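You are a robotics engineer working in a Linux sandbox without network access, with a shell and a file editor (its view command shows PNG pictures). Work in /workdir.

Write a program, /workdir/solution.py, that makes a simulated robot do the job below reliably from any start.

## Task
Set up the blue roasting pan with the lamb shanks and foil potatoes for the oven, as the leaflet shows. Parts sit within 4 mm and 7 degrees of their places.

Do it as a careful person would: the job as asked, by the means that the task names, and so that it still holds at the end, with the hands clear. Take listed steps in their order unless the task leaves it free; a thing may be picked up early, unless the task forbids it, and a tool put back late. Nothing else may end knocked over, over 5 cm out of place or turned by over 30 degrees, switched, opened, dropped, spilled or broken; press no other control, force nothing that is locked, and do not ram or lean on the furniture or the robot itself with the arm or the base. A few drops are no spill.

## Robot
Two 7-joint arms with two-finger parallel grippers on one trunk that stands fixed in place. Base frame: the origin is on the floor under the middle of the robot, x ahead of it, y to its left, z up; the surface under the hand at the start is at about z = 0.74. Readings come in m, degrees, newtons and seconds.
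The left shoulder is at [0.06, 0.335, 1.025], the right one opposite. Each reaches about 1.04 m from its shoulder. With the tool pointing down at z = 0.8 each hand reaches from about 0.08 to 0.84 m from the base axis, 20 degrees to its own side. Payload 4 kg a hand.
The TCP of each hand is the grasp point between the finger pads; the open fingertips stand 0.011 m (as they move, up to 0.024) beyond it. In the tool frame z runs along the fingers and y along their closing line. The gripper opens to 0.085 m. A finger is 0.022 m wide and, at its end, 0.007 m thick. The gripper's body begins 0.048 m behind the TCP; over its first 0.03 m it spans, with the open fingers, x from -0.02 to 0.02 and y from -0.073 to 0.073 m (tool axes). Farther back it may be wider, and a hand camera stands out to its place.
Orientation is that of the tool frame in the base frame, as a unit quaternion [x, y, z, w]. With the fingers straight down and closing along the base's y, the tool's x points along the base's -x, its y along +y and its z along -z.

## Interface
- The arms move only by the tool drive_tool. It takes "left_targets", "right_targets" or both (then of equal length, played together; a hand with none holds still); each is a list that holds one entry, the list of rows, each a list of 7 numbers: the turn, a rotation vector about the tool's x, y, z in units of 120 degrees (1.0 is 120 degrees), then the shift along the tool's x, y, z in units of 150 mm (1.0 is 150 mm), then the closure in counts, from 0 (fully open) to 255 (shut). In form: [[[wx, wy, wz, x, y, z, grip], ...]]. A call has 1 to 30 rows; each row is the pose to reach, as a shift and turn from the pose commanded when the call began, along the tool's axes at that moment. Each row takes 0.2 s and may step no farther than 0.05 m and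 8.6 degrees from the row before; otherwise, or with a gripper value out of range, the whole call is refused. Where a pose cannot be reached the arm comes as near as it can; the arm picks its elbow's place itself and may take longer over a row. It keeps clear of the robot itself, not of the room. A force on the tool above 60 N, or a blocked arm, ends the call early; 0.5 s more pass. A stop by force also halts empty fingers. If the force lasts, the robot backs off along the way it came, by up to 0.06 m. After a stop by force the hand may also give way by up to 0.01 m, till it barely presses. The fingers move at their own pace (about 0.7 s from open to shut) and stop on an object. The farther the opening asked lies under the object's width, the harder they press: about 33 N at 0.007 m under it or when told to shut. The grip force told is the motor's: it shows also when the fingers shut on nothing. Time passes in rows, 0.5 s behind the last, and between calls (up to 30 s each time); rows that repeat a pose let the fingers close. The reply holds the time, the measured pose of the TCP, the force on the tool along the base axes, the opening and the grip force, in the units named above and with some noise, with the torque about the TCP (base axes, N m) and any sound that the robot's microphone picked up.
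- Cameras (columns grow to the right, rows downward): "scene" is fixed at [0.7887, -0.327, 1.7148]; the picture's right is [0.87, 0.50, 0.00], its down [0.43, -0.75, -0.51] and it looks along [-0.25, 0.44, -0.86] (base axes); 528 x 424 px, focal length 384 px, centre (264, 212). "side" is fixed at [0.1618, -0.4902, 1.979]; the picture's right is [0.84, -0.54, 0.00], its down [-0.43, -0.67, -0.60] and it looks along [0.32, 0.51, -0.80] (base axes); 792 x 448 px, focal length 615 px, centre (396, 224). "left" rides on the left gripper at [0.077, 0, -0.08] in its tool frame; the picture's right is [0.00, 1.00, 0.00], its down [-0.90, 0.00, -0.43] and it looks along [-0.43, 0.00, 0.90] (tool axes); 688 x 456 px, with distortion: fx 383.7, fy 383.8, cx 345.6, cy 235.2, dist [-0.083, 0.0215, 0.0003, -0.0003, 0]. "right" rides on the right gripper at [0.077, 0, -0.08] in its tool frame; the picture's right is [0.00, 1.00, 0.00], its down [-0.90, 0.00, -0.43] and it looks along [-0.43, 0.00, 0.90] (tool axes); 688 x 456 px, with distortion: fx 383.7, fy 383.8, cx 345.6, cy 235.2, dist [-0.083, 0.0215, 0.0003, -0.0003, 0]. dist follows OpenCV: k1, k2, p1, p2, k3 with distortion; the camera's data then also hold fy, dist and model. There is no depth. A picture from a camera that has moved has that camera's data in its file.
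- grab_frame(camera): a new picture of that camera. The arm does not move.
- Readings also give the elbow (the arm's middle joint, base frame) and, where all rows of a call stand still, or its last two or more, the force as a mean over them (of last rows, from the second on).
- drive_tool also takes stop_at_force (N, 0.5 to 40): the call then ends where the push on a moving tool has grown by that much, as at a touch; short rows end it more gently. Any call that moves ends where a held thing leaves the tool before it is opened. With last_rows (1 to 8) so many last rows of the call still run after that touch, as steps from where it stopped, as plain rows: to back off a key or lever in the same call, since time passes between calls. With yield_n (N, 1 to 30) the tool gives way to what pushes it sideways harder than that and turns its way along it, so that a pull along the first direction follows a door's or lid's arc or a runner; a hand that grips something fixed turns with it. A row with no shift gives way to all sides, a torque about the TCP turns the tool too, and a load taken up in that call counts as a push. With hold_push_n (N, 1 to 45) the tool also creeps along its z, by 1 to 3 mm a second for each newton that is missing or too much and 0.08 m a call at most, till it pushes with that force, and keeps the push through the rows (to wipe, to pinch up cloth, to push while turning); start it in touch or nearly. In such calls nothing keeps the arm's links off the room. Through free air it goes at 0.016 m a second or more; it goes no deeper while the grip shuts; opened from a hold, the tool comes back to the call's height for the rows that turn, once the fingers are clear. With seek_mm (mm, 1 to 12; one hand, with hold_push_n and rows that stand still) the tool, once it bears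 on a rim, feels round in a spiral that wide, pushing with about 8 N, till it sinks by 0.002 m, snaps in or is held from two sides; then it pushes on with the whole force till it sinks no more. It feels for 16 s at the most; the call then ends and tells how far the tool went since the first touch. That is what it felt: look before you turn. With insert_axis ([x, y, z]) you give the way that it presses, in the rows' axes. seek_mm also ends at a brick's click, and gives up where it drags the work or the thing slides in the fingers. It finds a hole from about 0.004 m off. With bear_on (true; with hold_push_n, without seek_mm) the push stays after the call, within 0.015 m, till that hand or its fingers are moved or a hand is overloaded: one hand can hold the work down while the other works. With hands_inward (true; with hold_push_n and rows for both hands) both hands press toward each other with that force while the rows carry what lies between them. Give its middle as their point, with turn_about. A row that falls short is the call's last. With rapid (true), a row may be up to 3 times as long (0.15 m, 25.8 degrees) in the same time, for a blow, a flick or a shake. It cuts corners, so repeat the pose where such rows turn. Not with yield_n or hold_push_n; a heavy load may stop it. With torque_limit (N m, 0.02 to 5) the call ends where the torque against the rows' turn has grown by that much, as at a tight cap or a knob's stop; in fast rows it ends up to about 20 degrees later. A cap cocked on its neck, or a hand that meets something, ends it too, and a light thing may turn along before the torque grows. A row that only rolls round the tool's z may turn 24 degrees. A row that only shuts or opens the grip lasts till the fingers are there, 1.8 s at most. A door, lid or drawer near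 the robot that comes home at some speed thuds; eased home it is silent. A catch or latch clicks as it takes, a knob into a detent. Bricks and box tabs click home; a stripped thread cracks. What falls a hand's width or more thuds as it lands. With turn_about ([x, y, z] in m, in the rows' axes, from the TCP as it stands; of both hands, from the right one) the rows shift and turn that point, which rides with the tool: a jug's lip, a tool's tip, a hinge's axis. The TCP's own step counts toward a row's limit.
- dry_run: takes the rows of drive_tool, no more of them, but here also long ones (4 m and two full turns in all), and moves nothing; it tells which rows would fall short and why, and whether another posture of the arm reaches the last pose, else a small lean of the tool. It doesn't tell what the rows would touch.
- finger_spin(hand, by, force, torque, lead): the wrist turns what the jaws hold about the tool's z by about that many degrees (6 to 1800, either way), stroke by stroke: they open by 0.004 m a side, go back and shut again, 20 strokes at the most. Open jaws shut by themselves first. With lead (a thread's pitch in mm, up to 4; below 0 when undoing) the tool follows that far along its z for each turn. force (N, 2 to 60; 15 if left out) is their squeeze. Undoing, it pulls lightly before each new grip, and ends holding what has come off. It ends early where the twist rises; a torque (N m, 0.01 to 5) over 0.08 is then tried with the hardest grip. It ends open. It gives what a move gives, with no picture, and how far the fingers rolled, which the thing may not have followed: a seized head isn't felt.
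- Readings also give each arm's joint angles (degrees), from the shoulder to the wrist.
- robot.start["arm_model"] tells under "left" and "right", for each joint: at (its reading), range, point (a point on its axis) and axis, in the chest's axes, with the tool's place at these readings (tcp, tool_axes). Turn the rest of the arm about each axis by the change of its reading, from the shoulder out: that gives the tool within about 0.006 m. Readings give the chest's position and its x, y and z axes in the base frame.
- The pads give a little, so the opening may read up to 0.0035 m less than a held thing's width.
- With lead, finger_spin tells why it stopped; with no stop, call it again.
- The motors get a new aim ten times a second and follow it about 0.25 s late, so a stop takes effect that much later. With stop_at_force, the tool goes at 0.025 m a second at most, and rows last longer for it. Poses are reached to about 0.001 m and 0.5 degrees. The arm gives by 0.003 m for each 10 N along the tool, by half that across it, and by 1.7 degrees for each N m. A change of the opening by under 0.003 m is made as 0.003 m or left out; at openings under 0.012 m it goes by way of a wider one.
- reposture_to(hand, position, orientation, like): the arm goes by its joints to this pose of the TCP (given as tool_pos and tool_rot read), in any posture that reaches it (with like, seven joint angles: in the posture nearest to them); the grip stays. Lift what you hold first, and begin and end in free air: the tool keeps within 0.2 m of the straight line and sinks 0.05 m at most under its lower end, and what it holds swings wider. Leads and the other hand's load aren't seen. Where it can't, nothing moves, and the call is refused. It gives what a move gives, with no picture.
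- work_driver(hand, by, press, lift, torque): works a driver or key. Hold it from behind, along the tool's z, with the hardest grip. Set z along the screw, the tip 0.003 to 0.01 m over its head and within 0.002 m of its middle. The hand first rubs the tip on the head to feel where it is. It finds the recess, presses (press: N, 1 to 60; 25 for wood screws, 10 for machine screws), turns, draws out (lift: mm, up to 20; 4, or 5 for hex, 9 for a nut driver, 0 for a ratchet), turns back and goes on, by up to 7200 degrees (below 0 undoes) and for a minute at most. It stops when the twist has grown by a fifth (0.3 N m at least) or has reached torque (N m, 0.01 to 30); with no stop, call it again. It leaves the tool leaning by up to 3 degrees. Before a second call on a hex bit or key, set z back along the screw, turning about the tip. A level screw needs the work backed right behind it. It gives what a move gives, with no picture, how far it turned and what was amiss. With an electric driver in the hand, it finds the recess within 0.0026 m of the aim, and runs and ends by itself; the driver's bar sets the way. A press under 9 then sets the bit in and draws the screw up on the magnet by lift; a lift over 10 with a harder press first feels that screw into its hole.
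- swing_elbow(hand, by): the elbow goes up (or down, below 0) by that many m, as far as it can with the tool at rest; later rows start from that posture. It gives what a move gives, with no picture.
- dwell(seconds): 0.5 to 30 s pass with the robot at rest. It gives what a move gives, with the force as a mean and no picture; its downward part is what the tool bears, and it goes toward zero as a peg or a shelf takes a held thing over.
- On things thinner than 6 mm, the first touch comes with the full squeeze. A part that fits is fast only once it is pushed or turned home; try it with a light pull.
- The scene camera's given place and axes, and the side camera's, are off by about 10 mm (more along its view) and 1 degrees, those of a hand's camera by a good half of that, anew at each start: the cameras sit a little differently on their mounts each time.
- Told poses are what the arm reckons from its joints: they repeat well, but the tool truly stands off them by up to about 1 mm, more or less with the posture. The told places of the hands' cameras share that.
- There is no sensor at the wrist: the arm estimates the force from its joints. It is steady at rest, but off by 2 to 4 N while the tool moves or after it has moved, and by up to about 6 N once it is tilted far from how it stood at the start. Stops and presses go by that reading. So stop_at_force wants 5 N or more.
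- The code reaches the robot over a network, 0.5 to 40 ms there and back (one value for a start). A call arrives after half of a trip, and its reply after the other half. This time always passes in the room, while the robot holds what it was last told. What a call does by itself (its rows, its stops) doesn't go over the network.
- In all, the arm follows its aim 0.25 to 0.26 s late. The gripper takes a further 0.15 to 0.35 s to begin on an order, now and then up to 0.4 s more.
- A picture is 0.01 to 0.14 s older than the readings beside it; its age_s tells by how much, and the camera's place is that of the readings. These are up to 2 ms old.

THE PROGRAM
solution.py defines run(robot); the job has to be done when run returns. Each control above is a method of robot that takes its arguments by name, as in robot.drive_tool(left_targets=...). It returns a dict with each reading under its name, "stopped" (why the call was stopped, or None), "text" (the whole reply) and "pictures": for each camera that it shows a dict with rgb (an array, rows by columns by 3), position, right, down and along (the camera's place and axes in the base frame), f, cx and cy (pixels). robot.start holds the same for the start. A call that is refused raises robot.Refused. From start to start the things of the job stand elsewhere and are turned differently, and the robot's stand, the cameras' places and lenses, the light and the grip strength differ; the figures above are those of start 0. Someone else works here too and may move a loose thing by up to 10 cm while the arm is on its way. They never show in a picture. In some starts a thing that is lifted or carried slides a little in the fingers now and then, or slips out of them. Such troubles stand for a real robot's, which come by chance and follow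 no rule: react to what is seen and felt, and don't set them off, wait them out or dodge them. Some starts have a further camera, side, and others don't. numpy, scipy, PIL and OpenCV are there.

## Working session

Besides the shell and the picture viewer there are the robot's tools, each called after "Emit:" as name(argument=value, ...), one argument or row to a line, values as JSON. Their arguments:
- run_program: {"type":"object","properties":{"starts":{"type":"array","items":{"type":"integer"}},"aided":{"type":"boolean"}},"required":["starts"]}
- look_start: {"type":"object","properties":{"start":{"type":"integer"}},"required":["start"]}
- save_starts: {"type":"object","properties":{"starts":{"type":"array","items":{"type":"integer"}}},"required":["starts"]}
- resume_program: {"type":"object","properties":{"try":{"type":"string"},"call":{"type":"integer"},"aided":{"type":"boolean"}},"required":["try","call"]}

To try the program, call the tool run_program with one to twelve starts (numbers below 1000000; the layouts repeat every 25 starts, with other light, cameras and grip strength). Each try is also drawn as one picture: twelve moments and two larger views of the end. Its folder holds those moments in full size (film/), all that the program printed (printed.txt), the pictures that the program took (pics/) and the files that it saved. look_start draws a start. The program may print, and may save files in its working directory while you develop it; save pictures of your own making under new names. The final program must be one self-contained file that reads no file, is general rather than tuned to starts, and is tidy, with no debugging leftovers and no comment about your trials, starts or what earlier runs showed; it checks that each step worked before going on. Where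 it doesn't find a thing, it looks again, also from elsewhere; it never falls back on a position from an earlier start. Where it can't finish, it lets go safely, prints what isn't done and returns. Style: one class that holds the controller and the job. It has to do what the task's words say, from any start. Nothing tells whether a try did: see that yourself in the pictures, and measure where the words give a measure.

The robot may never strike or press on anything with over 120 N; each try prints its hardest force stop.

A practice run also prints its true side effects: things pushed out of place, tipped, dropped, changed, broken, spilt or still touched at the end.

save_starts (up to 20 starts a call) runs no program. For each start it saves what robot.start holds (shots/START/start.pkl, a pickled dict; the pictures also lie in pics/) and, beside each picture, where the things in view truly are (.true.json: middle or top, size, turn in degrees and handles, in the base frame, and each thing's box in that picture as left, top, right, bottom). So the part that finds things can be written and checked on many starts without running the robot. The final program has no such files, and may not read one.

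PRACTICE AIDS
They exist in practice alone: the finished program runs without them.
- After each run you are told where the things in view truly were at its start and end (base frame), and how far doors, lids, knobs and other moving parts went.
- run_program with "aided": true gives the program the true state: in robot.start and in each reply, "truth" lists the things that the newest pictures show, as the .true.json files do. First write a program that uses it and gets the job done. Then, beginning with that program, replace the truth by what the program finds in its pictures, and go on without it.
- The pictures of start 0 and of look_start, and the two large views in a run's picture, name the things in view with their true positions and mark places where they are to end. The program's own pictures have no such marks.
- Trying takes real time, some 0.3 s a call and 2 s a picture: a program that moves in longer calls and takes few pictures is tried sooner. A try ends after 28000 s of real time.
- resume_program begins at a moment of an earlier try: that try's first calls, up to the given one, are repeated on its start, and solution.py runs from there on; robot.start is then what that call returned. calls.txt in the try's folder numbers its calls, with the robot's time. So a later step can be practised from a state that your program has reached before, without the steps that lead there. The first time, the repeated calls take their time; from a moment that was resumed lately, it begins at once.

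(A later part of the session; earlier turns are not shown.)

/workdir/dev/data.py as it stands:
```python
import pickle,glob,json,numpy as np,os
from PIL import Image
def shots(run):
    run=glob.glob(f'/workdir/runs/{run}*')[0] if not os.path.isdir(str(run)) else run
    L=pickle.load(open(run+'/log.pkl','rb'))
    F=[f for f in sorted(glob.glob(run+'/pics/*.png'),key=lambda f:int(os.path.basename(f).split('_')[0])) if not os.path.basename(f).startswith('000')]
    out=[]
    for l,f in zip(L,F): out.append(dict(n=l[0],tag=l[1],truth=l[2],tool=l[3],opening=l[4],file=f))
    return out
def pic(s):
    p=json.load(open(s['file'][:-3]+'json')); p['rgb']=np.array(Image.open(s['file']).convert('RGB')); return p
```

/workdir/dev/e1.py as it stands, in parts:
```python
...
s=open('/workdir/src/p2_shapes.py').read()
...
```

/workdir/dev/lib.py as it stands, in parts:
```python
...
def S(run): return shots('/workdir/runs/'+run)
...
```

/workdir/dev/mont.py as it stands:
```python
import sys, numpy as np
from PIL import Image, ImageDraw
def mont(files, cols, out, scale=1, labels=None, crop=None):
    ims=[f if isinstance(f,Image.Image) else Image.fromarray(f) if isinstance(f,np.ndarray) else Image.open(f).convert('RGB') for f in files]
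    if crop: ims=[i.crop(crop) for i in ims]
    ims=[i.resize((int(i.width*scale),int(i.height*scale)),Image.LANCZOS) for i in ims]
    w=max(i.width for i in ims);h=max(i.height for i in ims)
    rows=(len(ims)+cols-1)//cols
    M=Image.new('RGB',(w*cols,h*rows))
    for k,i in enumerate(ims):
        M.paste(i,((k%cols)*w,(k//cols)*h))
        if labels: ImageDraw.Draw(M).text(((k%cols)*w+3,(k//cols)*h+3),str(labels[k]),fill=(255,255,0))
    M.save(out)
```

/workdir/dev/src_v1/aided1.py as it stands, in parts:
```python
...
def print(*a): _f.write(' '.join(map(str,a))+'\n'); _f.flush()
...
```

```bash
cd /workdir && cat > dev/show.sh <<'E'
#!/bin/bash
# show.sh run [width]  : condensed log
grep -v "refresh\| take [a-z0-9]* [12] \|heard\|! .*stopped in row.*changed\|^ *[0-9]* t=[0-9]* top\| see [a-z0-9]* 9 " /workdir/runs/$1/dev.txt | sed 's/TRUE-off/T/; s/ t=[0-9]*//; s/  */ /g; s/\[ /[/g; s/ \]/]/g; s/(left hand)//; s/; the commanded.*//' | cut -c1-${2:-120}
E
chmod +x dev/show.sh; dev/show.sh 011_start9 | grep -v "took\|released"; echo; dev/show.sh 011_start3| grep -v "took\|released"
```

```text
 12 pan [679.8 464.7] 0.06 T [0.2 0.3 21.] -0 tilt 0 mount [-0.7 -3.1 7.5]
 20 == seat divider (0, 0, 22) try 1 cpu 9
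 22 see divider8 1 1.0 [-225.8 85.6 17.] 114.3 m0.89 other 0.59 T [0.2 -1.2 0.] -0 tilt 0
 22 take divider8 c9 x0 w3 o20 r20 (0,0) -> [0. 0. 22.] 0.1
 24 close_in divider8 1 [-225.6 85.9 17.3] 114.4 m0.84 T [0. -0.9 -0.3] -0 tilt 0
 24 close_in divider8 2 [-225.7 85.8 17.5] 114.4 m0.85 T [0.1 -1. -0.5] -0 tilt 0
 30 DROPPED divider 0.38 [-99.4 38.1 115.7] 49.7 T [-16.9 54.3 -80.6] 26 tilt 0
 34 see divider8 1 1.0 [-152.6 60.6 16.8] 76.0 m0.96 other 0.69 T [-0.1 -0.8 0.2] 0 tilt 0
 36 see divider8 1 1.0 [-152.5 60.1 16.6] 76.0 m0.89 other 0.70 T [0.3 -0.6 0.4] -0 tilt 0
 36 == seat divider (0, 0, 22) try 2 cpu 11
 36 take divider8 c13 x0 w3 o13 r20 (0,0) -> [0. 0. 22.] 0.1
 38 close_in divider8 1 [-152.2 60.5 15.6] 76.0 m0.80 T [-0.2 -0.4 1.4] 0 tilt 0
 38 close_in divider8 2 [-152.4 60.3 16.6] 76.0 m0.84 T [0.1 -0.5 0.4] 0 tilt 0
 44 DROPPED divider 0.43 [-55.5 21.3 114.2] 27.5 T [-91.2 117.6 -96.1] 41 tilt 99
 48 see divider8 1 1.0 [-192.6 83.3 -1.3] 69.1 T99 m0.92 other 0.71 T [0.6 -1.7 1.3] -0 tilt 99
 50 see divider8 1 1.0 [-191. 82.7 -1.7] 69.0 T99 m0.82 other 0.57 T [0.6 0.1 1.7] -0 tilt 99
 54 <genexpr> divider8 3 [-191.9 83.1 -0.6] 69.1 T96 m0.73 T [0.6 -0.9 0.6] -0 tilt 99
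 54 <genexpr> divider8 3 [-192.3 83.4 1.] 69.0 T60 m0.65 T [0.4 -1.4 -1.] -0 tilt 99
 54 <genexpr> divider8 3 [-192.5 82.9 1.] 69.0 T60 m0.65 T [0.9 -1.4 -1.] -0 tilt 99
 54 <genexpr> divider8 3 [-191.1 83.7 -1.5] 69.0 T67 m0.71 T [-0.2 -0.4 1.5] 0 tilt 99
 54 <genexpr> divider8 3 [-184.4 80.4 15.] 69.0 T20 m0.41 T [0.4 7.1 -15.] 0 tilt 99
 54 <genexpr> divider8 3 [-192.6 81.2 -1.2] 69.0 T95 m0.88 T [2.6 -0.9 1.2] 0 tilt 99
 54 <genexpr> divider8 3 [-191.9 83.1 -0.6] 69.0 T95 m0.73 T [0.6 -0.9 0.6] -0 tilt 99
 54 <genexpr> divider8 3 [-191.9 83. -0.6] 69.1 T96 m0.73 T [0.6 -0.9 0.6] -0 tilt 99
 54 measure_tumbled divider8 3 [-191.9 83. -0.6] 69.1 T96 m0.72 T [0.6 -0.9 0.6] -0 tilt 99
 54 == seat divider (0, 0, 22) try 3 cpu 14
 54 STAND-UP? divider8 [-191.9 83. -0.6] 69.1 T96
 56 close_in divider8 1 [-191.9 83.3 -1.1] 69.0 T96 m0.84 T [0.4 -1. 1.1] 0 tilt 99
 56 close_in divider8 2 [-191.4 83.1 -0.4] 69.0 T96 m0.78 T [0.4 -0.5 0.4] -0 tilt 99
 63 see divider8 1 1.0 [-191.3 82.7 -1.3] 69.0 T99 m0.84 other 0.61 T [0.7 -0.2 1.3] 0 tilt 99
 67 <genexpr> divider8 3 [-191.7 82.9 -0.5] 69.0 T96 m0.76 T [0.7 -0.6 0.5] -0 tilt 99
 67 <genexpr> divider8 3 [-191.9 83.1 -2.4] 69.0 T93 m0.58 T [0.6 -0.9 2.4] 0 tilt 99
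 67 <genexpr> divider8 3 [-192.2 83.6 1.5] 69.0 T60 m0.64 T [0.2 -1.3 -1.5] -0 tilt 99
 67 <genexpr> divider8 3 [-192.9 78.6 0.4] 69.4 T62 m0.65 T [5.1 -0.2 -0.4] -0 tilt 99
 67 <genexpr> divider8 3 [-184.7 79.3 15.] 69.0 T19 m0.40 T [1.5 7.1 -15.] -0 tilt 99
 67 <genexpr> divider8 3 [-192.3 81.5 -0.9] 69.0 T96 m0.85 T [2.2 -0.7 0.9] 0 tilt 99
 67 <genexpr> divider8 3 [-191.6 82.8 -0.5] 69.0 T97 m0.76 T [0.7 -0.5 0.5] -0 tilt 99
 67 <genexpr> divider8 3 [-191.7 82.9 -0.5] 69.0 T96 m0.76 T [0.7 -0.6 0.5] -0 tilt 99
 67 measure_tumbled divider8 3 [-191.7 82.9 -0.5] 69.0 T96 m0.76 T [0.7 -0.6 0.5] -0 tilt 99
 67 STAND-UP True [-191.7 82.9 -0.5] 69.0 T96 T [0.7 -0.6 0.5] -0 tilt 99
 67 == seat divider (0, 0, 22) try 4 cpu 16
 67 STAND-UP? divider8 [-191.7 82.9 -0.5] 69.0 T96
 69 close_in divider8 1 [-191.4 83.3 -1.2] 69.0 T96 m0.84 T [0.2 -0.6 1.2] -0 tilt 99
 69 close_in divider8 2 [-191.4 83. -1.] 69.0 T96 m0.83 T [0.4 -0.4 1.] -0 tilt 99
 76 see divider8 1 1.0 [-191.2 82.6 -1.5] 69.0 T99 m0.85 other 0.59 T [0.7 -0.1 1.5] -0 tilt 99
 80 <genexpr> divider8 3 [-191.4 82.9 -0.8] 69.0 T99 m0.75 T [0.6 -0.4 0.8] -0 tilt 99
 80 <genexpr> divider8 3 [-191.8 83.2 -3.1] 69.0 T93 m0.57 T [0.4 -0.8 3.1] 0 tilt 99
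 80 <genexpr> divider8 3 [-192. 84. 0.6] 69.0 T60 m0.65 T [-0.3 -1.3 -0.6] -0 tilt 99
 80 <genexpr> divider8 3 [-191.8 80.6 -1.2] 69.0 T63 m0.66 T [2.9 0. 1.2] -0 tilt 99
 80 <genexpr> divider8 3 [-184.5 79.8 14.4] 69.0 T20 m0.41 T [1. 7.2 -14.4] -0 tilt 99
 80 <genexpr> divider8 3 [-192.6 80.8 -1.8] 69.0 T95 m0.86 T [3. -0.7 1.8] -0 tilt 99
 80 <genexpr> divider8 3 [-191.6 83. -1.] 69.0 T97 m0.76 T [0.6 -0.6 1.] -0 tilt 99
 80 <genexpr> divider8 3 [-191.4 82.9 -0.8] 69.0 T99 m0.75 T [0.6 -0.4 0.8] -0 tilt 99
 80 measure_tumbled divider8 3 [-191.4 82.9 -0.8] 69.0 T99 m0.75 T [0.6 -0.4 0.8] -0 tilt 99
 80 STAND-UP True [-191.4 82.9 -0.8] 69.0 T99 T [0.6 -0.4 0.8] -0 tilt 99
 80 == seat divider (0, 0, 22) try 5 cpu 19
 80 STAND-UP? divider8 [-191.4 82.9 -0.8] 69.0 T99
 82 close_in divider8 1 [-191.4 83.4 -0.5] 69.0 T99 m0.91 T [0.1 -0.6 0.5] -0 tilt 99
 82 close_in divider8 2 [-191.2 83.1 -0.4] 69.0 T99 m0.85 T [0.3 -0.3 0.4] -0 tilt 99
 89 see divider8 1 1.0 [-218.3 92.8 16.7] 68.9 m0.95 other 0.73 T [0.6 -0.3 0.3] 0 tilt 0
 89 STAND-UP True [-218.3 92.8 16.7] 68.9 T [0.6 -0.3 0.3] 0 tilt 0
 89 == seat divider (0, 0, 22) try 6 cpu 19
 89 take divider8 c6 x0 w3 o20 r20 (0,0) -> [0. 0. 22.] 0.1
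 91 close_in divider8 1 [-218.1 93.2 16.6] 68.8 m0.84 T [0.2 -0.2 0.4] 0 tilt 0
 91 close_in divider8 2 [-218.1 93.1 17.] 68.9 m0.89 T [0.3 -0.2 0.] 0 tilt 0
 96 carried 0.0029 [0.3 -0.4 114.1] 0.2 T [0.9 -0.3 0.] -0 tilt 0
 98 lowered [0.6 0.6 -0.2] [-0.6, -0.7, 2.3] 0.0029 T [1.2 0.3 0.] -0 tilt 0
102 see divider8 1 1.0 [0.9 -0.1 21.2] 0.3 m0.87 other 0.67 T [0.3 0.4 0.8] -0 tilt 0
102 SEATED divider8 (0, 0, 22) [0.9 -0.1 -0.8] T [1.2 0.3 0.] -0 tilt 0
102 == seat rest (46, 76, 21) try 1 cpu 20
104 see rest7 1 1.0 [-226.5 265.1 16.7] 7.9 m0.89 other 0.53 T [0.7 0.1 -0.7] 0 tilt 0
104 take rest7 c10 x0 w4 o20 r20 (0,0) -> [45.9 76. 21.] 90.1
106 close_in rest7 1 [-226.2 265.7 16.9] 8.0 m0.84 T [0.3 -0.4 -0.9] 0 tilt 0
106 close_in rest7 2 [-226.4 265.5 16.8] 8.0 m0.83 T [0.5 -0.2 -0.8] -0 tilt 0
112 DROPPED rest 0.36 [-70.3 156.9 122.] 54.9 T [-2.3 73.8 -74.9] -9 tilt 8
116 see rest7 1 1.0 [-131.8 196.9 24.2] 46.2 T7 m0.90 other 0.55 T [0.2 0.3 -2.2] -0 tilt 8
118 see rest7 1 1.0 [-132.5 196.6 24.1] 46.2 T8 m0.89 other 0.49 T [0.9 0. -2.1] -0 tilt 8
122 <genexpr> rest7 3 [-132.1 196.9 22.] 46.2 T7 m0.89 T [0.4 0.1 0.] -0 tilt 8
122 <genexpr> rest7 3 [-135.6 202.3 3.9] 46.4 T115 m0.44 T [-1. -6.2 18.1] -0 tilt 8
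122 <genexpr> rest7 3 [-130.7 194.5 28.3] 46.2 T65 m0.36 T [1.2 2.8 -6.3] -0 tilt 8
122 <genexpr> rest7 3 [-132.1 196.9 22.] 46.2 T7 m0.89 T [0.4 0.1 0.] -0 tilt 8
122 <genexpr> rest7 3 [-132.1 196.9 22.] 46.2 T7 m0.89 T [0.4 0.1 0.] -0 tilt 8
122 <genexpr> rest7 3 [-132.1 196.9 22.] 46.2 T7 m0.89 T [0.4 0.1 0.] -0 tilt 8
122 <genexpr> rest7 3 [-127.7 191.2 23.5] 46.4 T53 m0.36 T [1.6 7.2 -1.5] -0 tilt 8
122 <genexpr> rest7 3 [-131.9 191.9 32.7] 44.6 T85 m0.27 T [3.8 3.8 -10.7] 1 tilt 8
122 measure_tumbled rest7 3 [-132.1 196.9 22.] 46.2 T7 m0.89 T [0.4 0.1 0.] -0 tilt 8
122 == seat rest (46, 76, 21) try 2 cpu 24
122 STAND-UP? rest7 [-132.1 196.9 22.] 46.2 T7
122 STAND-UP False [-132.1 196.9 22.] 46.2 T7 T [0.4 0.1 0.] -0 tilt 8
122 take rest7 c5 x0 w4 o20 r20 (0,0) -> [-216. 190. 16.] 46.2
124 close_in rest7 1 [-132. 197.3 22.8] 46.1 T7 m0.87 T [0.1 -0.1 -0.8] -0 tilt 8
124 close_in rest7 2 [-132. 197.2 22.7] 46.2 T7 m0.88 T [0.2 -0.1 -0.7] -0 tilt 8
129 carried 0.004 [-215.2 190. 121.2] 46.3 T [-0.2 -0.6 -1.1] -0 tilt 0
131 lowered [-0.1 0.4 1.2] [1.2, -0.4, 1.6] 0.004 T [0.3 0.1 0.] -0 tilt 0
135 see rest7 1 1.0 [-215.9 190.1 16.5] 46.3 m0.89 other 0.50 T [0.2 0.1 -0.5] -0 tilt 0
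135 == seat rest (46, 76, 21) try 3 cpu 24
135 take rest7 c8 x0 w4 o20 r20 (0,0) -> [45.9 76. 21.] 90.1
137 close_in rest7 1 [-215.1 190.7 17.] 46.2 m0.85 T [-0.8 0.2 -1.] -0 tilt 0
137 close_in rest7 2 [-215.6 190.3 16.4] 46.3 m0.84 T [-0.1 0.2 -0.4] -0 tilt 0
143 DROPPED rest 0.12 [-128.7 152.3 121.1] 60.9 T [-8.7 67.4 -80.] -11 tilt 0
147 see rest7 1 1.0 [-192.6 177. 16.1] 50.0 m0.83 other 0.47 T [0.7 -0.4 -0.1] 0 tilt 0
149 see rest7 1 1.0 [-192.7 177.4 16.6] 50.0 m0.89 other 0.49 T [0.5 -0.8 -0.6] 0 tilt 0
149 == seat rest (46, 76, 21) try 4 cpu 26
149 take rest7 c8 x0 w4 o20 r20 (0,0) -> [45.9 76. 21.] 90.1
151 close_in rest7 1 [-192.2 178.1 16.8] 49.9 m0.87 T [-0.4 -0.8 -0.8] 0 tilt 0
151 close_in rest7 2 [-192.5 177.7 16.4] 50.0 m0.86 T [0.1 -0.8 -0.4] 0 tilt 0
 ! 156 stopped in row 5 : the held thing left the tool
156 SLIPPED 0.0 [-127.8 150.3 121.4] 61.0 T [-4. 52.6 -80.3] -9 tilt 0
160 see rest7 1 1.0 [-176.3 171.3 16.2] 52.0 m0.86 other 0.48 T [1. 0.2 -0.2] 0 tilt 0
162 see rest7 1 1.0 [-176.2 171.3 16.6] 52.0 m0.89 other 0.50 T [1. 0.3 -0.6] 0 tilt 0
162 == seat rest (46, 76, 21) try 5 cpu 27
162 take rest7 c9 x0 w4 o20 r20 (0,0) -> [45.9 76. 21.] 90.1
164 close_in rest7 1 [-175.9 172. 17.] 52.0 m0.87 T [0.3 0.1 -1.] 0 tilt 0
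164 close_in rest7 2 [-176.1 171.6 16.6] 52.0 m0.86 T [0.7 0.2 -0.6] 0 tilt 0
169 carried 0.004 [46.1 74.5 119.3] 89.8 T [0.8 -0.2 -0.2] 0 tilt 0
171 lowered [0.4 0.1 -0.] [-0.4, 0.1, 5.0] 0.004 T [1.2 -0.2 0.] -0 tilt 0
175 see rest7 1 1.0 [46. 76.5 22.] 90.2 m0.89 other 0.62 T [0.8 -0.2 -1.] -0 tilt 0
175 SEATED rest7 (46, 76, 21) [0.5 -0. 1.] T [1.2 -0.2 0.] -0 tilt 0
FINAL div(1,0) res(-0,1)
END t 307.6 calls 176 open 7 tries [6, 5, 0, 0, 0, 0, 0, 0, 0]

 ! 13 left hand out of reach, approached as far as the arm can: row 5 (row 5: joint 4 at its end (1 is at the shoulder);
 25 pan [680. 314.9] -0.11 T [0. 0.1 21.] 0 tilt 0 mount [2.5 3.6 -14.6]
 33 see rack0 15 0.72 [165.8 -310.4 24.9] 172.8 m0.90 other 0.50 T [-0.3 0.5 -1.9] 0 tilt 0
 33 see shank1 15 0.72 [-329.7 284.7 20.9] 23.6 m0.82 other 0.75 T [1. -2.1 3.1] 0 tilt 0
 33 see shank2 15 0.72 [14.5 329.7 32.1] 3.3 m0.75 other 0.31 T [-0.5 -1.6 1.9] 1 tilt 0
 33 see potato3 15 0.72 [-241.4 -11.3 19.] 59.1 m0.90 other 0.90 T [-0.8 0.2 0.] 2 tilt 0
 33 see potato4 15 0.72 [-187.1 -218.8 19.] 109.4 m0.90 other 0.90 T [0.8 -0.4 0.] 4 tilt 0
 33 see potato5 15 0.72 [-13.6 -253.4 19.] 71.7 m0.90 other 0.90 T [-0.9 1.2 0.] -1 tilt 0
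 33 see potato6 15 0.72 [-190.8 -339.1 19.] 119.3 m0.90 other 0.00 T [-0.6 0.5 0.] -0 tilt 0
 33 see rest7 15 0.72 [-265. 124.4 16.8] 13.3 m0.81 other 0.49 T [-0.1 -0.3 -0.8] -0 tilt 0
 33 see divider8 15 0.72 None m0.00 other 0.32 
 41 see divider8 4 0.72 [-162.1 -40.3 20.3] 98.1 m0.79 other 0.31 T [-0.6 -0. -3.3] -0 tilt 0
 43 see divider8 1 1.0 [-161.9 -40.4 16.8] 97.9 m0.90 other 0.66 T [-0.5 0.2 0.2] 0 tilt 0
 43 == seat divider (0, 0, 22) try 1 cpu 18
 43 take divider8 c8 x0 w3 o20 r20 (0,0) -> [0. 0. 22.] 179.9
 45 close_in divider8 1 [-162.2 -40.6 17.1] 97.8 m0.81 T [-0.3 -0.2 -0.1] 0 tilt 0
 45 close_in divider8 2 [-162.1 -40.5 17.2] 97.8 m0.83 T [-0.4 -0.1 -0.2] 0 tilt 0
 51 DROPPED divider 0.24 [-87.8 -21.4 114.2] -44.8 T [28.9 47.8 -79.1] -29 tilt 0
 55 see divider8 1 1.0 [-142.5 -34.4 16.9] 106.1 m0.93 other 0.66 T [-0.6 -0.4 0.1] -0 tilt 0
 57 see divider8 1 1.0 [-142.3 -34.4 16.9] 106.0 m0.87 other 0.69 T [-0.6 -0.2 0.1] -0 tilt 0
 57 == seat divider (0, 0, 22) try 2 cpu 19
 57 take divider8 c28 x0 w3 o13 r20 (10,0) -> [0. 0. 22.] 179.9
 59 close_in divider8 1 [-143. -34.6 16.8] 106.0 m0.79 T [-0.6 -0.9 0.2] 0 tilt 0
 59 close_in divider8 2 [-142.7 -34.5 16.9] 105.9 m0.78 T [-0.5 -0.6 0.1] 0 tilt 0
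 65 DROPPED divider 0.3 [-73.2 -15.5 113.9] -37.1 T [61.6 85.5 -96.] -47 tilt 99
 69 see divider8 1 1.0 [-171.7 -47. -5.] 95.5 T109 m0.79 other 0.60 T [-0.9 0.3 5.] 1 tilt 99
 71 see divider8 1 1.0 [-172.5 -48.4 -1.9] -83.7 T99 m0.77 other 0.53 T [-0.4 0.6 1.9] -0 tilt 99
 75 <genexpr> divider8 3 [-171.7 -48. -0.4] -83.7 T97 m0.75 T [-0.2 -0.3 0.4] -0 tilt 99
 75 <genexpr> divider8 3 [-170.9 -48.9 1.4] -83.7 T60 m0.68 T [-1.1 -1. -1.4] -0 tilt 99
 75 <genexpr> divider8 3 [-170.9 -48.4 1.4] -83.7 T60 m0.68 T [-0.6 -1. -1.4] -0 tilt 99
 75 <genexpr> divider8 3 [-171.8 -49.6 -1.4] -83.7 T67 m0.72 T [-1.8 0. 1.4] -0 tilt 99
 75 <genexpr> divider8 3 [-167.3 -49.7 16.8] -83.8 T6 m0.36 T [-2.3 -4.4 -16.8] -0 tilt 99
 75 <genexpr> divider8 3 [-171.5 -47.7 -0.9] -83.7 T95 m0.87 T [0.1 -0.5 0.9] -0 tilt 99
 75 <genexpr> divider8 3 [-171.5 -48. -0.2] -83.7 T94 m0.74 T [-0.1 -0.4 0.2] -0 tilt 99
 75 <genexpr> divider8 3 [-171.5 -48. -0.2] -83.7 T95 m0.74 T [-0.2 -0.5 0.2] -0 tilt 99
 75 measure_tumbled divider8 3 [-171.5 -48. -0.2] -83.7 T95 m0.74 T [-0.2 -0.5 0.2] -0 tilt 99
 75 == seat divider (0, 0, 22) try 3 cpu 23
 75 STAND-UP? divider8 [-171.5 -48. -0.2] -83.7 T95
 75 STAND-UP False [-171.5 -48. -0.2] -83.7 T95 T [-0.2 -0.5 0.2] -0 tilt 99
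 75 take divider8 c70 x0 w2 o22 r22 (0,-90) -> [-306. -200. -0.2] -83.7 T99
 78 close_in divider8 1 [-173.1 -42.4 -4.3] -83.8 T95 m0.77 T [5.5 0.6 4.3] -0 tilt 99
 78 close_in divider8 2 [-172.2 -49.7 -4.7] -83.8 T95 m0.77 T [-1.8 0.4 4.7] -0 tilt 99
 83 carried 0.0032 [-290.1 -198. 109.2] -83.7 T [-1.9 0.5 1.2] 2 tilt 101
 85 lowered [-0.1 -0.6 -1.3] [-0.8, -0.6, -0.4] 0.0029 T [-1.2 -0.8 0.2] 1 tilt 99
 89 see divider8 1 1.0 [-306.7 -198.5 -2.3] -83.8 T99 m0.75 other 0.56 T [0.3 -0.3 2.3] -0 tilt 99
 ! 92 left hand out of reach, approached as far as the arm can: row 18 (row 18: the arm would meet the robot's body; sho
 93 <genexpr> divider8 3 [-306.2 -199.1 -0.6] -83.8 T95 m0.77 T [-0.3 -0.7 0.6] -0 tilt 99
 93 <genexpr> divider8 3 [-305.7 -197.1 1.5] -83.8 T60 m0.68 T [1.6 -1.5 -1.5] -0 tilt 99
 93 <genexpr> divider8 3 [-305.7 -197. 1.5] -83.8 T60 m0.68 T [1.7 -1.5 -1.5] -0 tilt 99
 93 <genexpr> divider8 3 [-306.6 -198.8 -1.5] -83.9 T66 m0.68 T [0.1 -0.3 1.5] -0 tilt 99
 93 <genexpr> divider8 3 [-302.2 -197.4 17.4] -83.8 T7 m0.35 T [0.9 -4.9 -17.4] -0 tilt 99
 93 <genexpr> divider8 3 [-306.1 -199.6 -1.1] -83.9 T96 m0.83 T [-0.8 -0.8 1.1] -0 tilt 99
 93 <genexpr> divider8 3 [-306.2 -199.1 -0.6] -83.8 T95 m0.77 T [-0.3 -0.7 0.6] -0 tilt 99
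 93 <genexpr> divider8 3 [-306.2 -199.1 -0.6] -83.8 T95 m0.77 T [-0.3 -0.7 0.6] -0 tilt 99
 93 measure_tumbled divider8 3 [-306.2 -199.1 -0.6] -83.8 T95 m0.77 T [-0.3 -0.7 0.6] -0 tilt 99
 93 == seat divider (0, 0, 22) try 4 cpu 25
 93 STAND-UP? divider8 [-306.2 -199.1 -0.6] -83.8 T95
 95 close_in divider8 1 [-305.9 -199.2 0.1] -83.9 T95 m0.60 T [-0.5 -1. -0.1] -0 tilt 99
 95 close_in divider8 2 [-306.5 -199.2 -0.9] -83.8 T95 m0.66 T [-0.3 -0.5 0.9] -0 tilt 99
102 see divider8 1 1.0 [-306.9 -198.4 -2.5] -83.9 T99 m0.77 other 0.56 T [0.5 -0.1 2.5] -0 tilt 99
 ! 105 left hand out of reach, approached as far as the arm can: row 18 (row 18: the arm would meet the robot's body; sh
106 <genexpr> divider8 3 [-306.4 -199.2 -0.7] -83.8 T95 m0.76 T [-0.3 -0.6 0.7] -0 tilt 99
106 <genexpr> divider8 3 [-305.8 -197.3 1.5] -83.8 T60 m0.70 T [1.5 -1.4 -1.5] -0 tilt 99
106 <genexpr> divider8 3 [-305.8 -197.1 1.5] -83.8 T60 m0.69 T [1.7 -1.4 -1.5] -0 tilt 99
106 <genexpr> divider8 3 [-306.8 -198.3 -1.5] -83.8 T66 m0.70 T [0.5 -0.2 1.5] -0 tilt 99
106 <genexpr> divider8 3 [-299.2 -194.6 16.5] -83.9 T18 m0.42 T [3.5 -8.1 -16.5] -0 tilt 99
106 <genexpr> divider8 3 [-306.2 -200. -1.1] -83.9 T95 m0.84 T [-1.2 -0.7 1.1] -0 tilt 99
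106 <genexpr> divider8 3 [-306.4 -199.2 -0.7] -83.8 T95 m0.76 T [-0.3 -0.6 0.7] -0 tilt 99
106 <genexpr> divider8 3 [-306.4 -199.2 -0.7] -83.8 T95 m0.76 T [-0.3 -0.6 0.7] -0 tilt 99
106 measure_tumbled divider8 3 [-306.4 -199.2 -0.6] -83.8 T95 m0.76 T [-0.3 -0.6 0.6] -0 tilt 99
106 STAND-UP True [-306.4 -199.2 -0.6] -83.8 T95 T [-0.3 -0.6 0.6] -0 tilt 99
106 == seat divider (0, 0, 22) try 5 cpu 28
106 STAND-UP? divider8 [-306.4 -199.2 -0.6] -83.8 T95
106 STAND-UP False [-306.4 -199.2 -0.6] -83.8 T95 T [-0.3 -0.6 0.6] -0 tilt 99
106 take divider8 c69 x0 w2 o22 r22 (0,-90) -> [-306. -290. -0.2] -83.8 T99
109 close_in divider8 1 [-307.6 -193.8 -4.2] -83.9 T95 m0.72 T [5.1 0.1 4.2] -0 tilt 99
109 close_in divider8 2 [-306.9 -199.1 -4.5] -83.9 T95 m0.76 T [-0.2 -0.1 4.5] -0 tilt 99
114 carried 0.0032 [-288.9 -288.6 109.2] -83.8 T [-0.3 0.5 1.] 3 tilt 101
116 lowered [0.2 -0.6 -1.1] [0.0, 0.1, 0.0] 0.0029 T [0.9 -0.1 0.2] -0 tilt 100
120 see divider8 1 1.0 [-306.2 -290. -1.4] -83.8 T99 m0.83 other 0.59 T [-0.1 0.2 1.4] -0 tilt 99
124 <genexpr> divider8 3 [-305.4 -290. -0.4] -83.9 T96 m0.76 T [-0.2 -0.5 0.4] -0 tilt 99
124 <genexpr> divider8 3 [-305.1 -289.4 0.6] -83.9 T59 m0.61 T [0.4 -0.9 -0.6] -0 tilt 99
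124 <genexpr> divider8 3 [-304.9 -289.3 1.3] -83.9 T60 m0.66 T [0.4 -1.2 -1.3] -0 tilt 99
124 <genexpr> divider8 3 [-306.2 -286.9 -1.5] -83.8 T67 m0.72 T [3. -0.1 1.5] -0 tilt 99
124 <genexpr> divider8 3 [-298.3 -285.5 16.8] -83.9 T17 m0.40 T [3.6 -8.1 -16.8] -0 tilt 99
124 <genexpr> divider8 3 [-305.4 -289.1 -1.1] -83.9 T95 m0.87 T [0.7 -0.6 1.1] -0 tilt 99
124 <genexpr> divider8 3 [-305.4 -290. -0.3] -83.8 T94 m0.76 T [-0.2 -0.6 0.3] -0 tilt 99
124 <genexpr> divider8 3 [-305.4 -290. -0.4] -83.9 T96 m0.76 T [-0.2 -0.5 0.4] -0 tilt 99
124 measure_tumbled divider8 3 [-305.4 -290. -0.3] -83.8 T94 m0.76 T [-0.2 -0.6 0.3] -0 tilt 99
124 == seat divider (0, 0, 22) try 6 cpu 31
124 STAND-UP? divider8 [-305.4 -290. -0.3] -83.8 T94
124 STAND-UP False [-305.4 -290. -0.3] -83.8 T94 T [-0.2 -0.6 0.3] -0 tilt 99
124 take divider8 c68 x0 w2 o22 r22 (0,-90) -> [-306. -350. -0.2] -83.8 T99
127 close_in divider8 1 [-306.9 -284.9 -4.1] -83.8 T94 m0.78 T [5.1 0.4 4.1] -0 tilt 99
127 close_in divider8 2 [-306.1 -291.2 -4.2] -83.9 T94 m0.81 T [-1.3 0.2 4.2] -0 tilt 99
132 carried 0.0032 [-289.1 -348.3 109.9] -83.8 T [-2.3 -0.3 1.4] -1 tilt 101
134 lowered [0.3 -0.2 -1.3] [-1.5, 0.9, -0.2] 0.0029 T [-2.1 0.3 0.2] -0 tilt 100
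138 see divider8 1 1.0 [-306.2 -348.1 -1.2] -84.1 T99 m0.84 other 0.58 T [-0.2 0.2 1.2] 0 tilt 99
142 <genexpr> divider8 3 [-305.5 -348.2 -0.8] -84.1 T96 m0.78 T [-0.4 -0.4 0.8] 0 tilt 99
142 <genexpr> divider8 3 [-304.8 -348.7 1.] -84.1 T60 m0.67 T [-0.9 -1.1 -1.] 0 tilt 99
142 <genexpr> divider8 3 [-304.8 -348.3 1.] -84.1 T60 m0.67 T [-0.6 -1.1 -1.] 0 tilt 99
142 <genexpr> divider8 3 [-305.7 -350.9 -1.9] -84.0 T67 m0.69 T [-3.1 0. 1.9] 0 tilt 99
142 <genexpr> divider8 3 [-298.3 -344.1 16.3] -84.2 T18 m0.40 T [2.9 -8. -16.3] 0 tilt 99
142 <genexpr> divider8 3 [-305.6 -347.7 -1.6] -84.1 T95 m0.86 T [0.2 -0.4 1.6] 0 tilt 99
142 <genexpr> divider8 3 [-305.5 -348.2 -0.7] -84.0 T95 m0.77 T [-0.4 -0.4 0.7] 0 tilt 99
142 <genexpr> divider8 3 [-305.5 -348.2 -0.8] -84.1 T96 m0.78 T [-0.4 -0.4 0.8] 0 tilt 99
142 measure_tumbled divider8 3 [-305.5 -348.2 -0.7] -84.0 T95 m0.77 T [-0.4 -0.4 0.7] 0 tilt 99
142 == seat divider (0, 0, 22) try 7 cpu 33
142 STAND-UP? divider8 [-305.5 -348.2 -0.7] -84.0 T95
142 STAND-UP False [-305.5 -348.2 -0.7] -84.0 T95 T [-0.4 -0.4 0.7] 0 tilt 99
142 take divider8 c68 x0 w2 o22 r22 (0,-90) -> [-306. -410. -0.2] -84.0 T99
144 close_in divider8 1 [-306.5 -348.8 -4.8] -84.1 T95 m0.81 T [-0.9 0.6 4.8] 0 tilt 99
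144 close_in divider8 2 [-306.2 -349. -4.2] -84.2 T95 m0.75 T [-1.1 0.4 4.2] 0 tilt 99
149 carried 0.0032 [-289.6 -408.8 109.2] -84.0 T [-1.5 0.3 1.] 1 tilt 101
151 lowered [0.1 -0.1 -1.3] [-0.1, 0.1, 0.4] 0.0029 T [-1.1 0.1 0.2] 0 tilt 100
155 see divider8 1 1.0 [-306.4 -409.5 -1.3] -84.1 T99 m0.83 other 0.52 T [-0.5 0.5 1.3] 0 tilt 99
159 <genexpr> divider8 3 [-305.6 -409.6 -0.1] -84.0 T96 m0.77 T [-0.7 -0.3 0.1] -0 tilt 99
159 <genexpr> divider8 3 [-305.4 -409.3 0.9] -84.1 T59 m0.69 T [-0.5 -0.6 -0.9] 0 tilt 99
159 <genexpr> divider8 3 [-305.1 -408.8 1.7] -84.1 T60 m0.67 T [-0. -0.9 -1.7] 0 tilt 99
159 <genexpr> divider8 3 [-305.9 -411. -1.2] -84.0 T67 m0.71 T [-2.1 0.2 1.2] 0 tilt 99
159 <genexpr> divider8 3 [-297.9 -410.9 17.2] -84.3 T17 m0.41 T [-2.8 -7.9 -17.2] 0 tilt 99
159 <genexpr> divider8 3 [-305.3 -412.1 -0.7] -84.1 T95 m0.87 T [-3.3 -0.3 0.7] 0 tilt 99
159 <genexpr> divider8 3 [-305.6 -409.6 -0.1] -84.0 T95 m0.76 T [-0.7 -0.3 0.1] -0 tilt 99
159 <genexpr> divider8 3 [-305.6 -409.6 -0.1] -84.0 T96 m0.77 T [-0.7 -0.3 0.1] -0 tilt 99
159 measure_tumbled divider8 3 [-305.5 -409.6 -0.1] -84.0 T95 m0.76 T [-0.7 -0.4 0.1] -0 tilt 99
159 == seat divider (0, 0, 22) try 8 cpu 36
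159 STAND-UP? divider8 [-305.5 -409.6 -0.1] -84.0 T95
159 STAND-UP False [-305.5 -409.6 -0.1] -84.0 T95 T [-0.7 -0.4 0.1] -0 tilt 99
159 take divider8 c67 x0 w2 o22 r22 (0,-90) -> [-306. -470. -0.2] -84.0 T99
161 close_in divider8 1 [-307.6 -404.2 -4.3] -84.1 T95 m0.73 T [4.8 1.1 4.3] 0 tilt 99
161 close_in divider8 2 [-306.6 -409.6 -2.7] -84.1 T95 m0.78 T [-0.7 0.7 2.7] 0 tilt 99
166 carried 0.0032 [-289.7 -468.5 109.4] -84.0 T [-0.1 0.1 0.9] 4 tilt 101
168 lowered [0.7 -0.5 -0.8] [-0.5, -0.2, -0.6] 0.0029 T [1. 0.9 0.2] -0 tilt 100
172 see divider8 1 1.0 [-306.1 -470.5 -1.4] -84.2 T99 m0.83 other 0.55 T [-0.6 0.2 1.4] 0 tilt 99
176 <genexpr> divider8 3 [-305.4 -470.3 -0.2] -84.1 T96 m0.78 T [-0.5 -0.5 0.2] 0 tilt 99
176 <genexpr> divider8 3 [-305.3 -470.3 -1.9] -84.2 T92 m0.58 T [-0.5 -0.6 1.9] 0 tilt 99
176 <genexpr> divider8 3 [-304.8 -469.7 1.7] -84.2 T60 m0.66 T [0.1 -1.2 -1.7] 0 tilt 99
176 <genexpr> divider8 3 [-306.1 -467.8 -1.1] -84.1 T67 m0.70 T [2. -0.1 1.1] 0 tilt 99
176 <genexpr> divider8 3 [-298. -472.1 15.2] -84.4 T19 m0.40 T [-2.9 -7.7 -15.2] 0 tilt 99
176 <genexpr> divider8 3 [-305.4 -469.5 -0.6] -84.1 T95 m0.87 T [0.3 -0.6 0.6] 0 tilt 99
176 <genexpr> divider8 3 [-305.4 -470.3 -0.2] -84.1 T96 m0.78 T [-0.5 -0.5 0.2] 0 tilt 99
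176 <genexpr> divider8 3 [-305.4 -470.3 -0.2] -84.1 T96 m0.78 T [-0.5 -0.5 0.2] 0 tilt 99
176 measure_tumbled divider8 3 [-305.4 -470.3 -0.1] -84.1 T95 m0.77 T [-0.5 -0.6 0.1] 0 tilt 99
176 == seat divider (0, 0, 22) try 9 cpu 39
176 STAND-UP? divider8 [-305.4 -470.3 -0.1] -84.1 T95
178 close_in divider8 1 [-305. -470.2 0.1] -84.2 T95 m0.60 T [-0.4 -0.9 -0.1] 0 tilt 99
178 close_in divider8 2 [-305.9 -470.4 -1.5] -84.2 T95 m0.71 T [-0.6 0. 1.5] 0 tilt 99
185 see divider8 1 1.0 [-305.6 -470.5 -2.2] -84.1 T95 m0.85 other 0.53 T [-0.7 -0.3 2.2] 0 tilt 99
189 <genexpr> divider8 3 [-305.2 -470.4 -0.5] -84.1 T95 m0.78 T [-0.6 -0.7 0.5] 0 tilt 99
189 <genexpr> divider8 3 [-304.6 -470. 1.5] -84.2 T60 m0.66 T [-0.3 -1.4 -1.5] 0 tilt 99
189 <genexpr> divider8 3 [-304.6 -469.9 1.4] -84.2 T60 m0.66 T [-0.1 -1.4 -1.4] 0 tilt 99
189 <genexpr> divider8 3 [-305.3 -473.9 -1.5] -84.2 T66 m0.70 T [-4.1 -0.2 1.5] 0 tilt 99
189 <genexpr> divider8 3 [-297.7 -472.8 14.7] -84.5 T19 m0.40 T [-3.7 -8. -14.7] 0 tilt 99
189 <genexpr> divider8 3 [-305.1 -472.1 -1.1] -84.2 T95 m0.85 T [-2.3 -0.7 1.1] 0 tilt 99
189 <genexpr> divider8 3 [-305.2 -470.4 -0.5] -84.1 T96 m0.80 T [-0.6 -0.7 0.5] 0 tilt 99
189 <genexpr> divider8 3 [-305.2 -470.4 -0.4] -84.1 T96 m0.80 T [-0.6 -0.7 0.4] 0 tilt 99
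189 measure_tumbled divider8 3 [-305.2 -470.4 -0.5] -84.1 T95 m0.78 T [-0.6 -0.7 0.5] 0 tilt 99
189 STAND-UP True [-305.2 -470.4 -0.5] -84.1 T95 T [-0.6 -0.7 0.5] 0 tilt 99
189 == seat divider (0, 0, 22) try 10 cpu 41
189 STAND-UP? divider8 [-305.2 -470.4 -0.5] -84.1 T95
191 close_in divider8 1 [-304.7 -470.7 0.1] -84.3 T95 m0.61 T [-0.9 -1.2 -0.1] 0 tilt 99
191 close_in divider8 2 [-305.6 -470.6 -1.5] -84.2 T95 m0.68 T [-0.8 -0.3 1.5] 0 tilt 99
198 see divider8 1 1.0 [-306. -470.4 -2.1] -84.1 T95 m0.86 other 0.54 T [-0.5 0. 2.1] 0 tilt 99
202 <genexpr> divider8 3 [-305.4 -470.4 -0.3] -84.1 T95 m0.77 T [-0.6 -0.5 0.3] 0 tilt 99
202 <genexpr> divider8 3 [-305.2 -469.9 0.8] -84.2 T59 m0.69 T [-0.1 -0.8 -0.8] 0 tilt 99
202 <genexpr> divider8 3 [-304.9 -469.5 1.5] -84.1 T60 m0.66 T [0.2 -1.1 -1.5] 0 tilt 99
202 <genexpr> divider8 3 [-306.3 -466.1 -1.4] -84.1 T67 m0.70 T [3.8 -0.1 1.4] 0 tilt 99
202 <genexpr> divider8 3 [-298.7 -465.3 14.8] -84.4 T19 m0.40 T [3.8 -7.7 -14.8] 0 tilt 99
202 <genexpr> divider8 3 [-305.1 -473. -0.9] -84.1 T95 m0.87 T [-3.2 -0.5 0.9] 0 tilt 99
202 <genexpr> divider8 3 [-305.4 -470.4 -0.3] -84.1 T95 m0.77 T [-0.6 -0.5 0.3] 0 tilt 99
202 <genexpr> divider8 3 [-305.5 -470.4 -0.3] -84.1 T96 m0.78 T [-0.6 -0.4 0.3] 0 tilt 99
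202 measure_tumbled divider8 3 [-305.4 -470.4 -0.3] -84.1 T95 m0.77 T [-0.6 -0.5 0.3] 0 tilt 99
202 STAND-UP True [-305.4 -470.4 -0.3] -84.1 T95 T [-0.6 -0.5 0.3] 0 tilt 99
202 == seat divider (0, 0, 22) try 11 cpu 44
FINAL
END t 394.3 calls 203 open 9 tries [11, 0, 0, 0, 0, 0, 0, 0, 0]
```

```bash
cd /workdir && sed -i 's/grep -v "refresh/grep -v "genexpr\\|close_in\\|refresh/; s/ see \[a-z0-9\]\* 9 / see [a-z0-9]* \\(9\\|15\\) /' dev/show.sh; grep "! " runs/011_start9/dev.txt | cut -c1-60 | head -20; sed -n '55,62p;81,88p' runs/011_start9/calls.txt; grep "! " runs/011_start3/dev.txt | cut -c1-330 | grep -v "changed\|thud" | head -4;  grep "! " runs/011_start3/dev.txt | cut -c1-40 | grep "stopped"; grep -n "reach" runs/011_start3/printed.txt | head -3; head -26 runs/011_start3/calls.txt | tr '\n' ';'
```

```text
      ! 59 stopped in row 8 (left hand): the force on the to
      ! 72 stopped in row 6 (left hand): the force on the to
      ! 131 stopped in row 7 (left hand): the force on the t
      ! 142 heard: thud
      ! 156 stopped in row 5 (left hand): the held thing lef
55 109.8 s drive_tool
56 109.8 s grab_frame
57 110.6 s drive_tool
58 112.7 s drive_tool
59 114.8 s drive_tool
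60 118.5 s drive_tool
61 120.0 s drive_tool
62 122.9 s drive_tool
81 161.5 s drive_tool
82 161.5 s grab_frame
83 162.3 s drive_tool
84 164.4 s drive_tool
85 166.3 s drive_tool
86 170.1 s drive_tool
87 171.6 s drive_tool
88 175.2 s drive_tool
      ! 13 left hand out of reach, approached as far as the arm can: row 5 (row 5: joint 4 at its end (1 is at the shoulder); short by 0.025 m and 0.0 degrees)
      ! 92 left hand out of reach, approached as far as the arm can: row 18 (row 18: the arm would meet the robot's body; short by 0.018 m and 0.0 degrees)
      ! 105 left hand out of reach, approached as far as the arm can: row 18 (row 18: the arm would meet the robot's body; short by 0.028 m and 0.0 degrees)
      ! 98 stopped in row 5 (left hand):
      ! 111 stopped in row 2 (left hand)
      ! 181 stopped in row 6 (left hand)
      ! 194 stopped in row 7 (left hand)
1 6.6 s reposture_to;2 15.3 s reposture_to;3 16.2 s drive_tool;4 16.3 s grab_frame;5 19.2 s drive_tool;6 19.2 s grab_frame;7 22.6 s drive_tool;8 22.6 s grab_frame;9 27.6 s drive_tool;10 27.6 s grab_frame;11 31.2 s drive_tool;12 31.2 s grab_frame;13 33.8 s drive_tool;14 33.8 s grab_frame;15 38.5 s drive_tool;16 38.6 s grab_frame;17 41.7 s drive_tool;18 41.7 s grab_frame;19 45.2 s drive_tool;20 45.3 s grab_frame;21 50.2 s drive_tool;22 51.1 s drive_tool;23 51.2 s grab_frame;24 54.9 s drive_tool;25 54.9 s grab_frame;26 58.2 s drive_tool;
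```

```bash
cd /workdir/dev && cat > t_v.py <<'E'
from lib import *
run=sys.argv[1]; ns=list(map(int,sys.argv[4:])); sh=S(run)
sel=[s for s in sh if s['n'] in ns]
mont([pic(s)['rgb'] for s in sel],int(sys.argv[2]),'../view/a.png',float(sys.argv[3]),labels=['%d %s'%(s['n'],s['tag']) for s in sel])
print([s['n'] for s in sh][:60])
E
python3 t_v.py 011_start3 4 0.5 4 6 8 10 12 14 16 17 18 19 20 21 22 23 25
```

```text
[4, 6, 8, 10, 12, 14, 16, 18, 20, 23, 25, 27, 29, 31, 33, 35, 37, 39, 41, 43, 45, 55, 57, 59, 69, 71, 73, 75, 78, 89, 91, 93, 95, 102, 104, 106, 109, 120, 122, 124, 127, 138, 140, 142, 144, 155, 157, 159, 161, 172, 174, 176, 178, 185, 187, 189, 191, 198, 200, 202]
```

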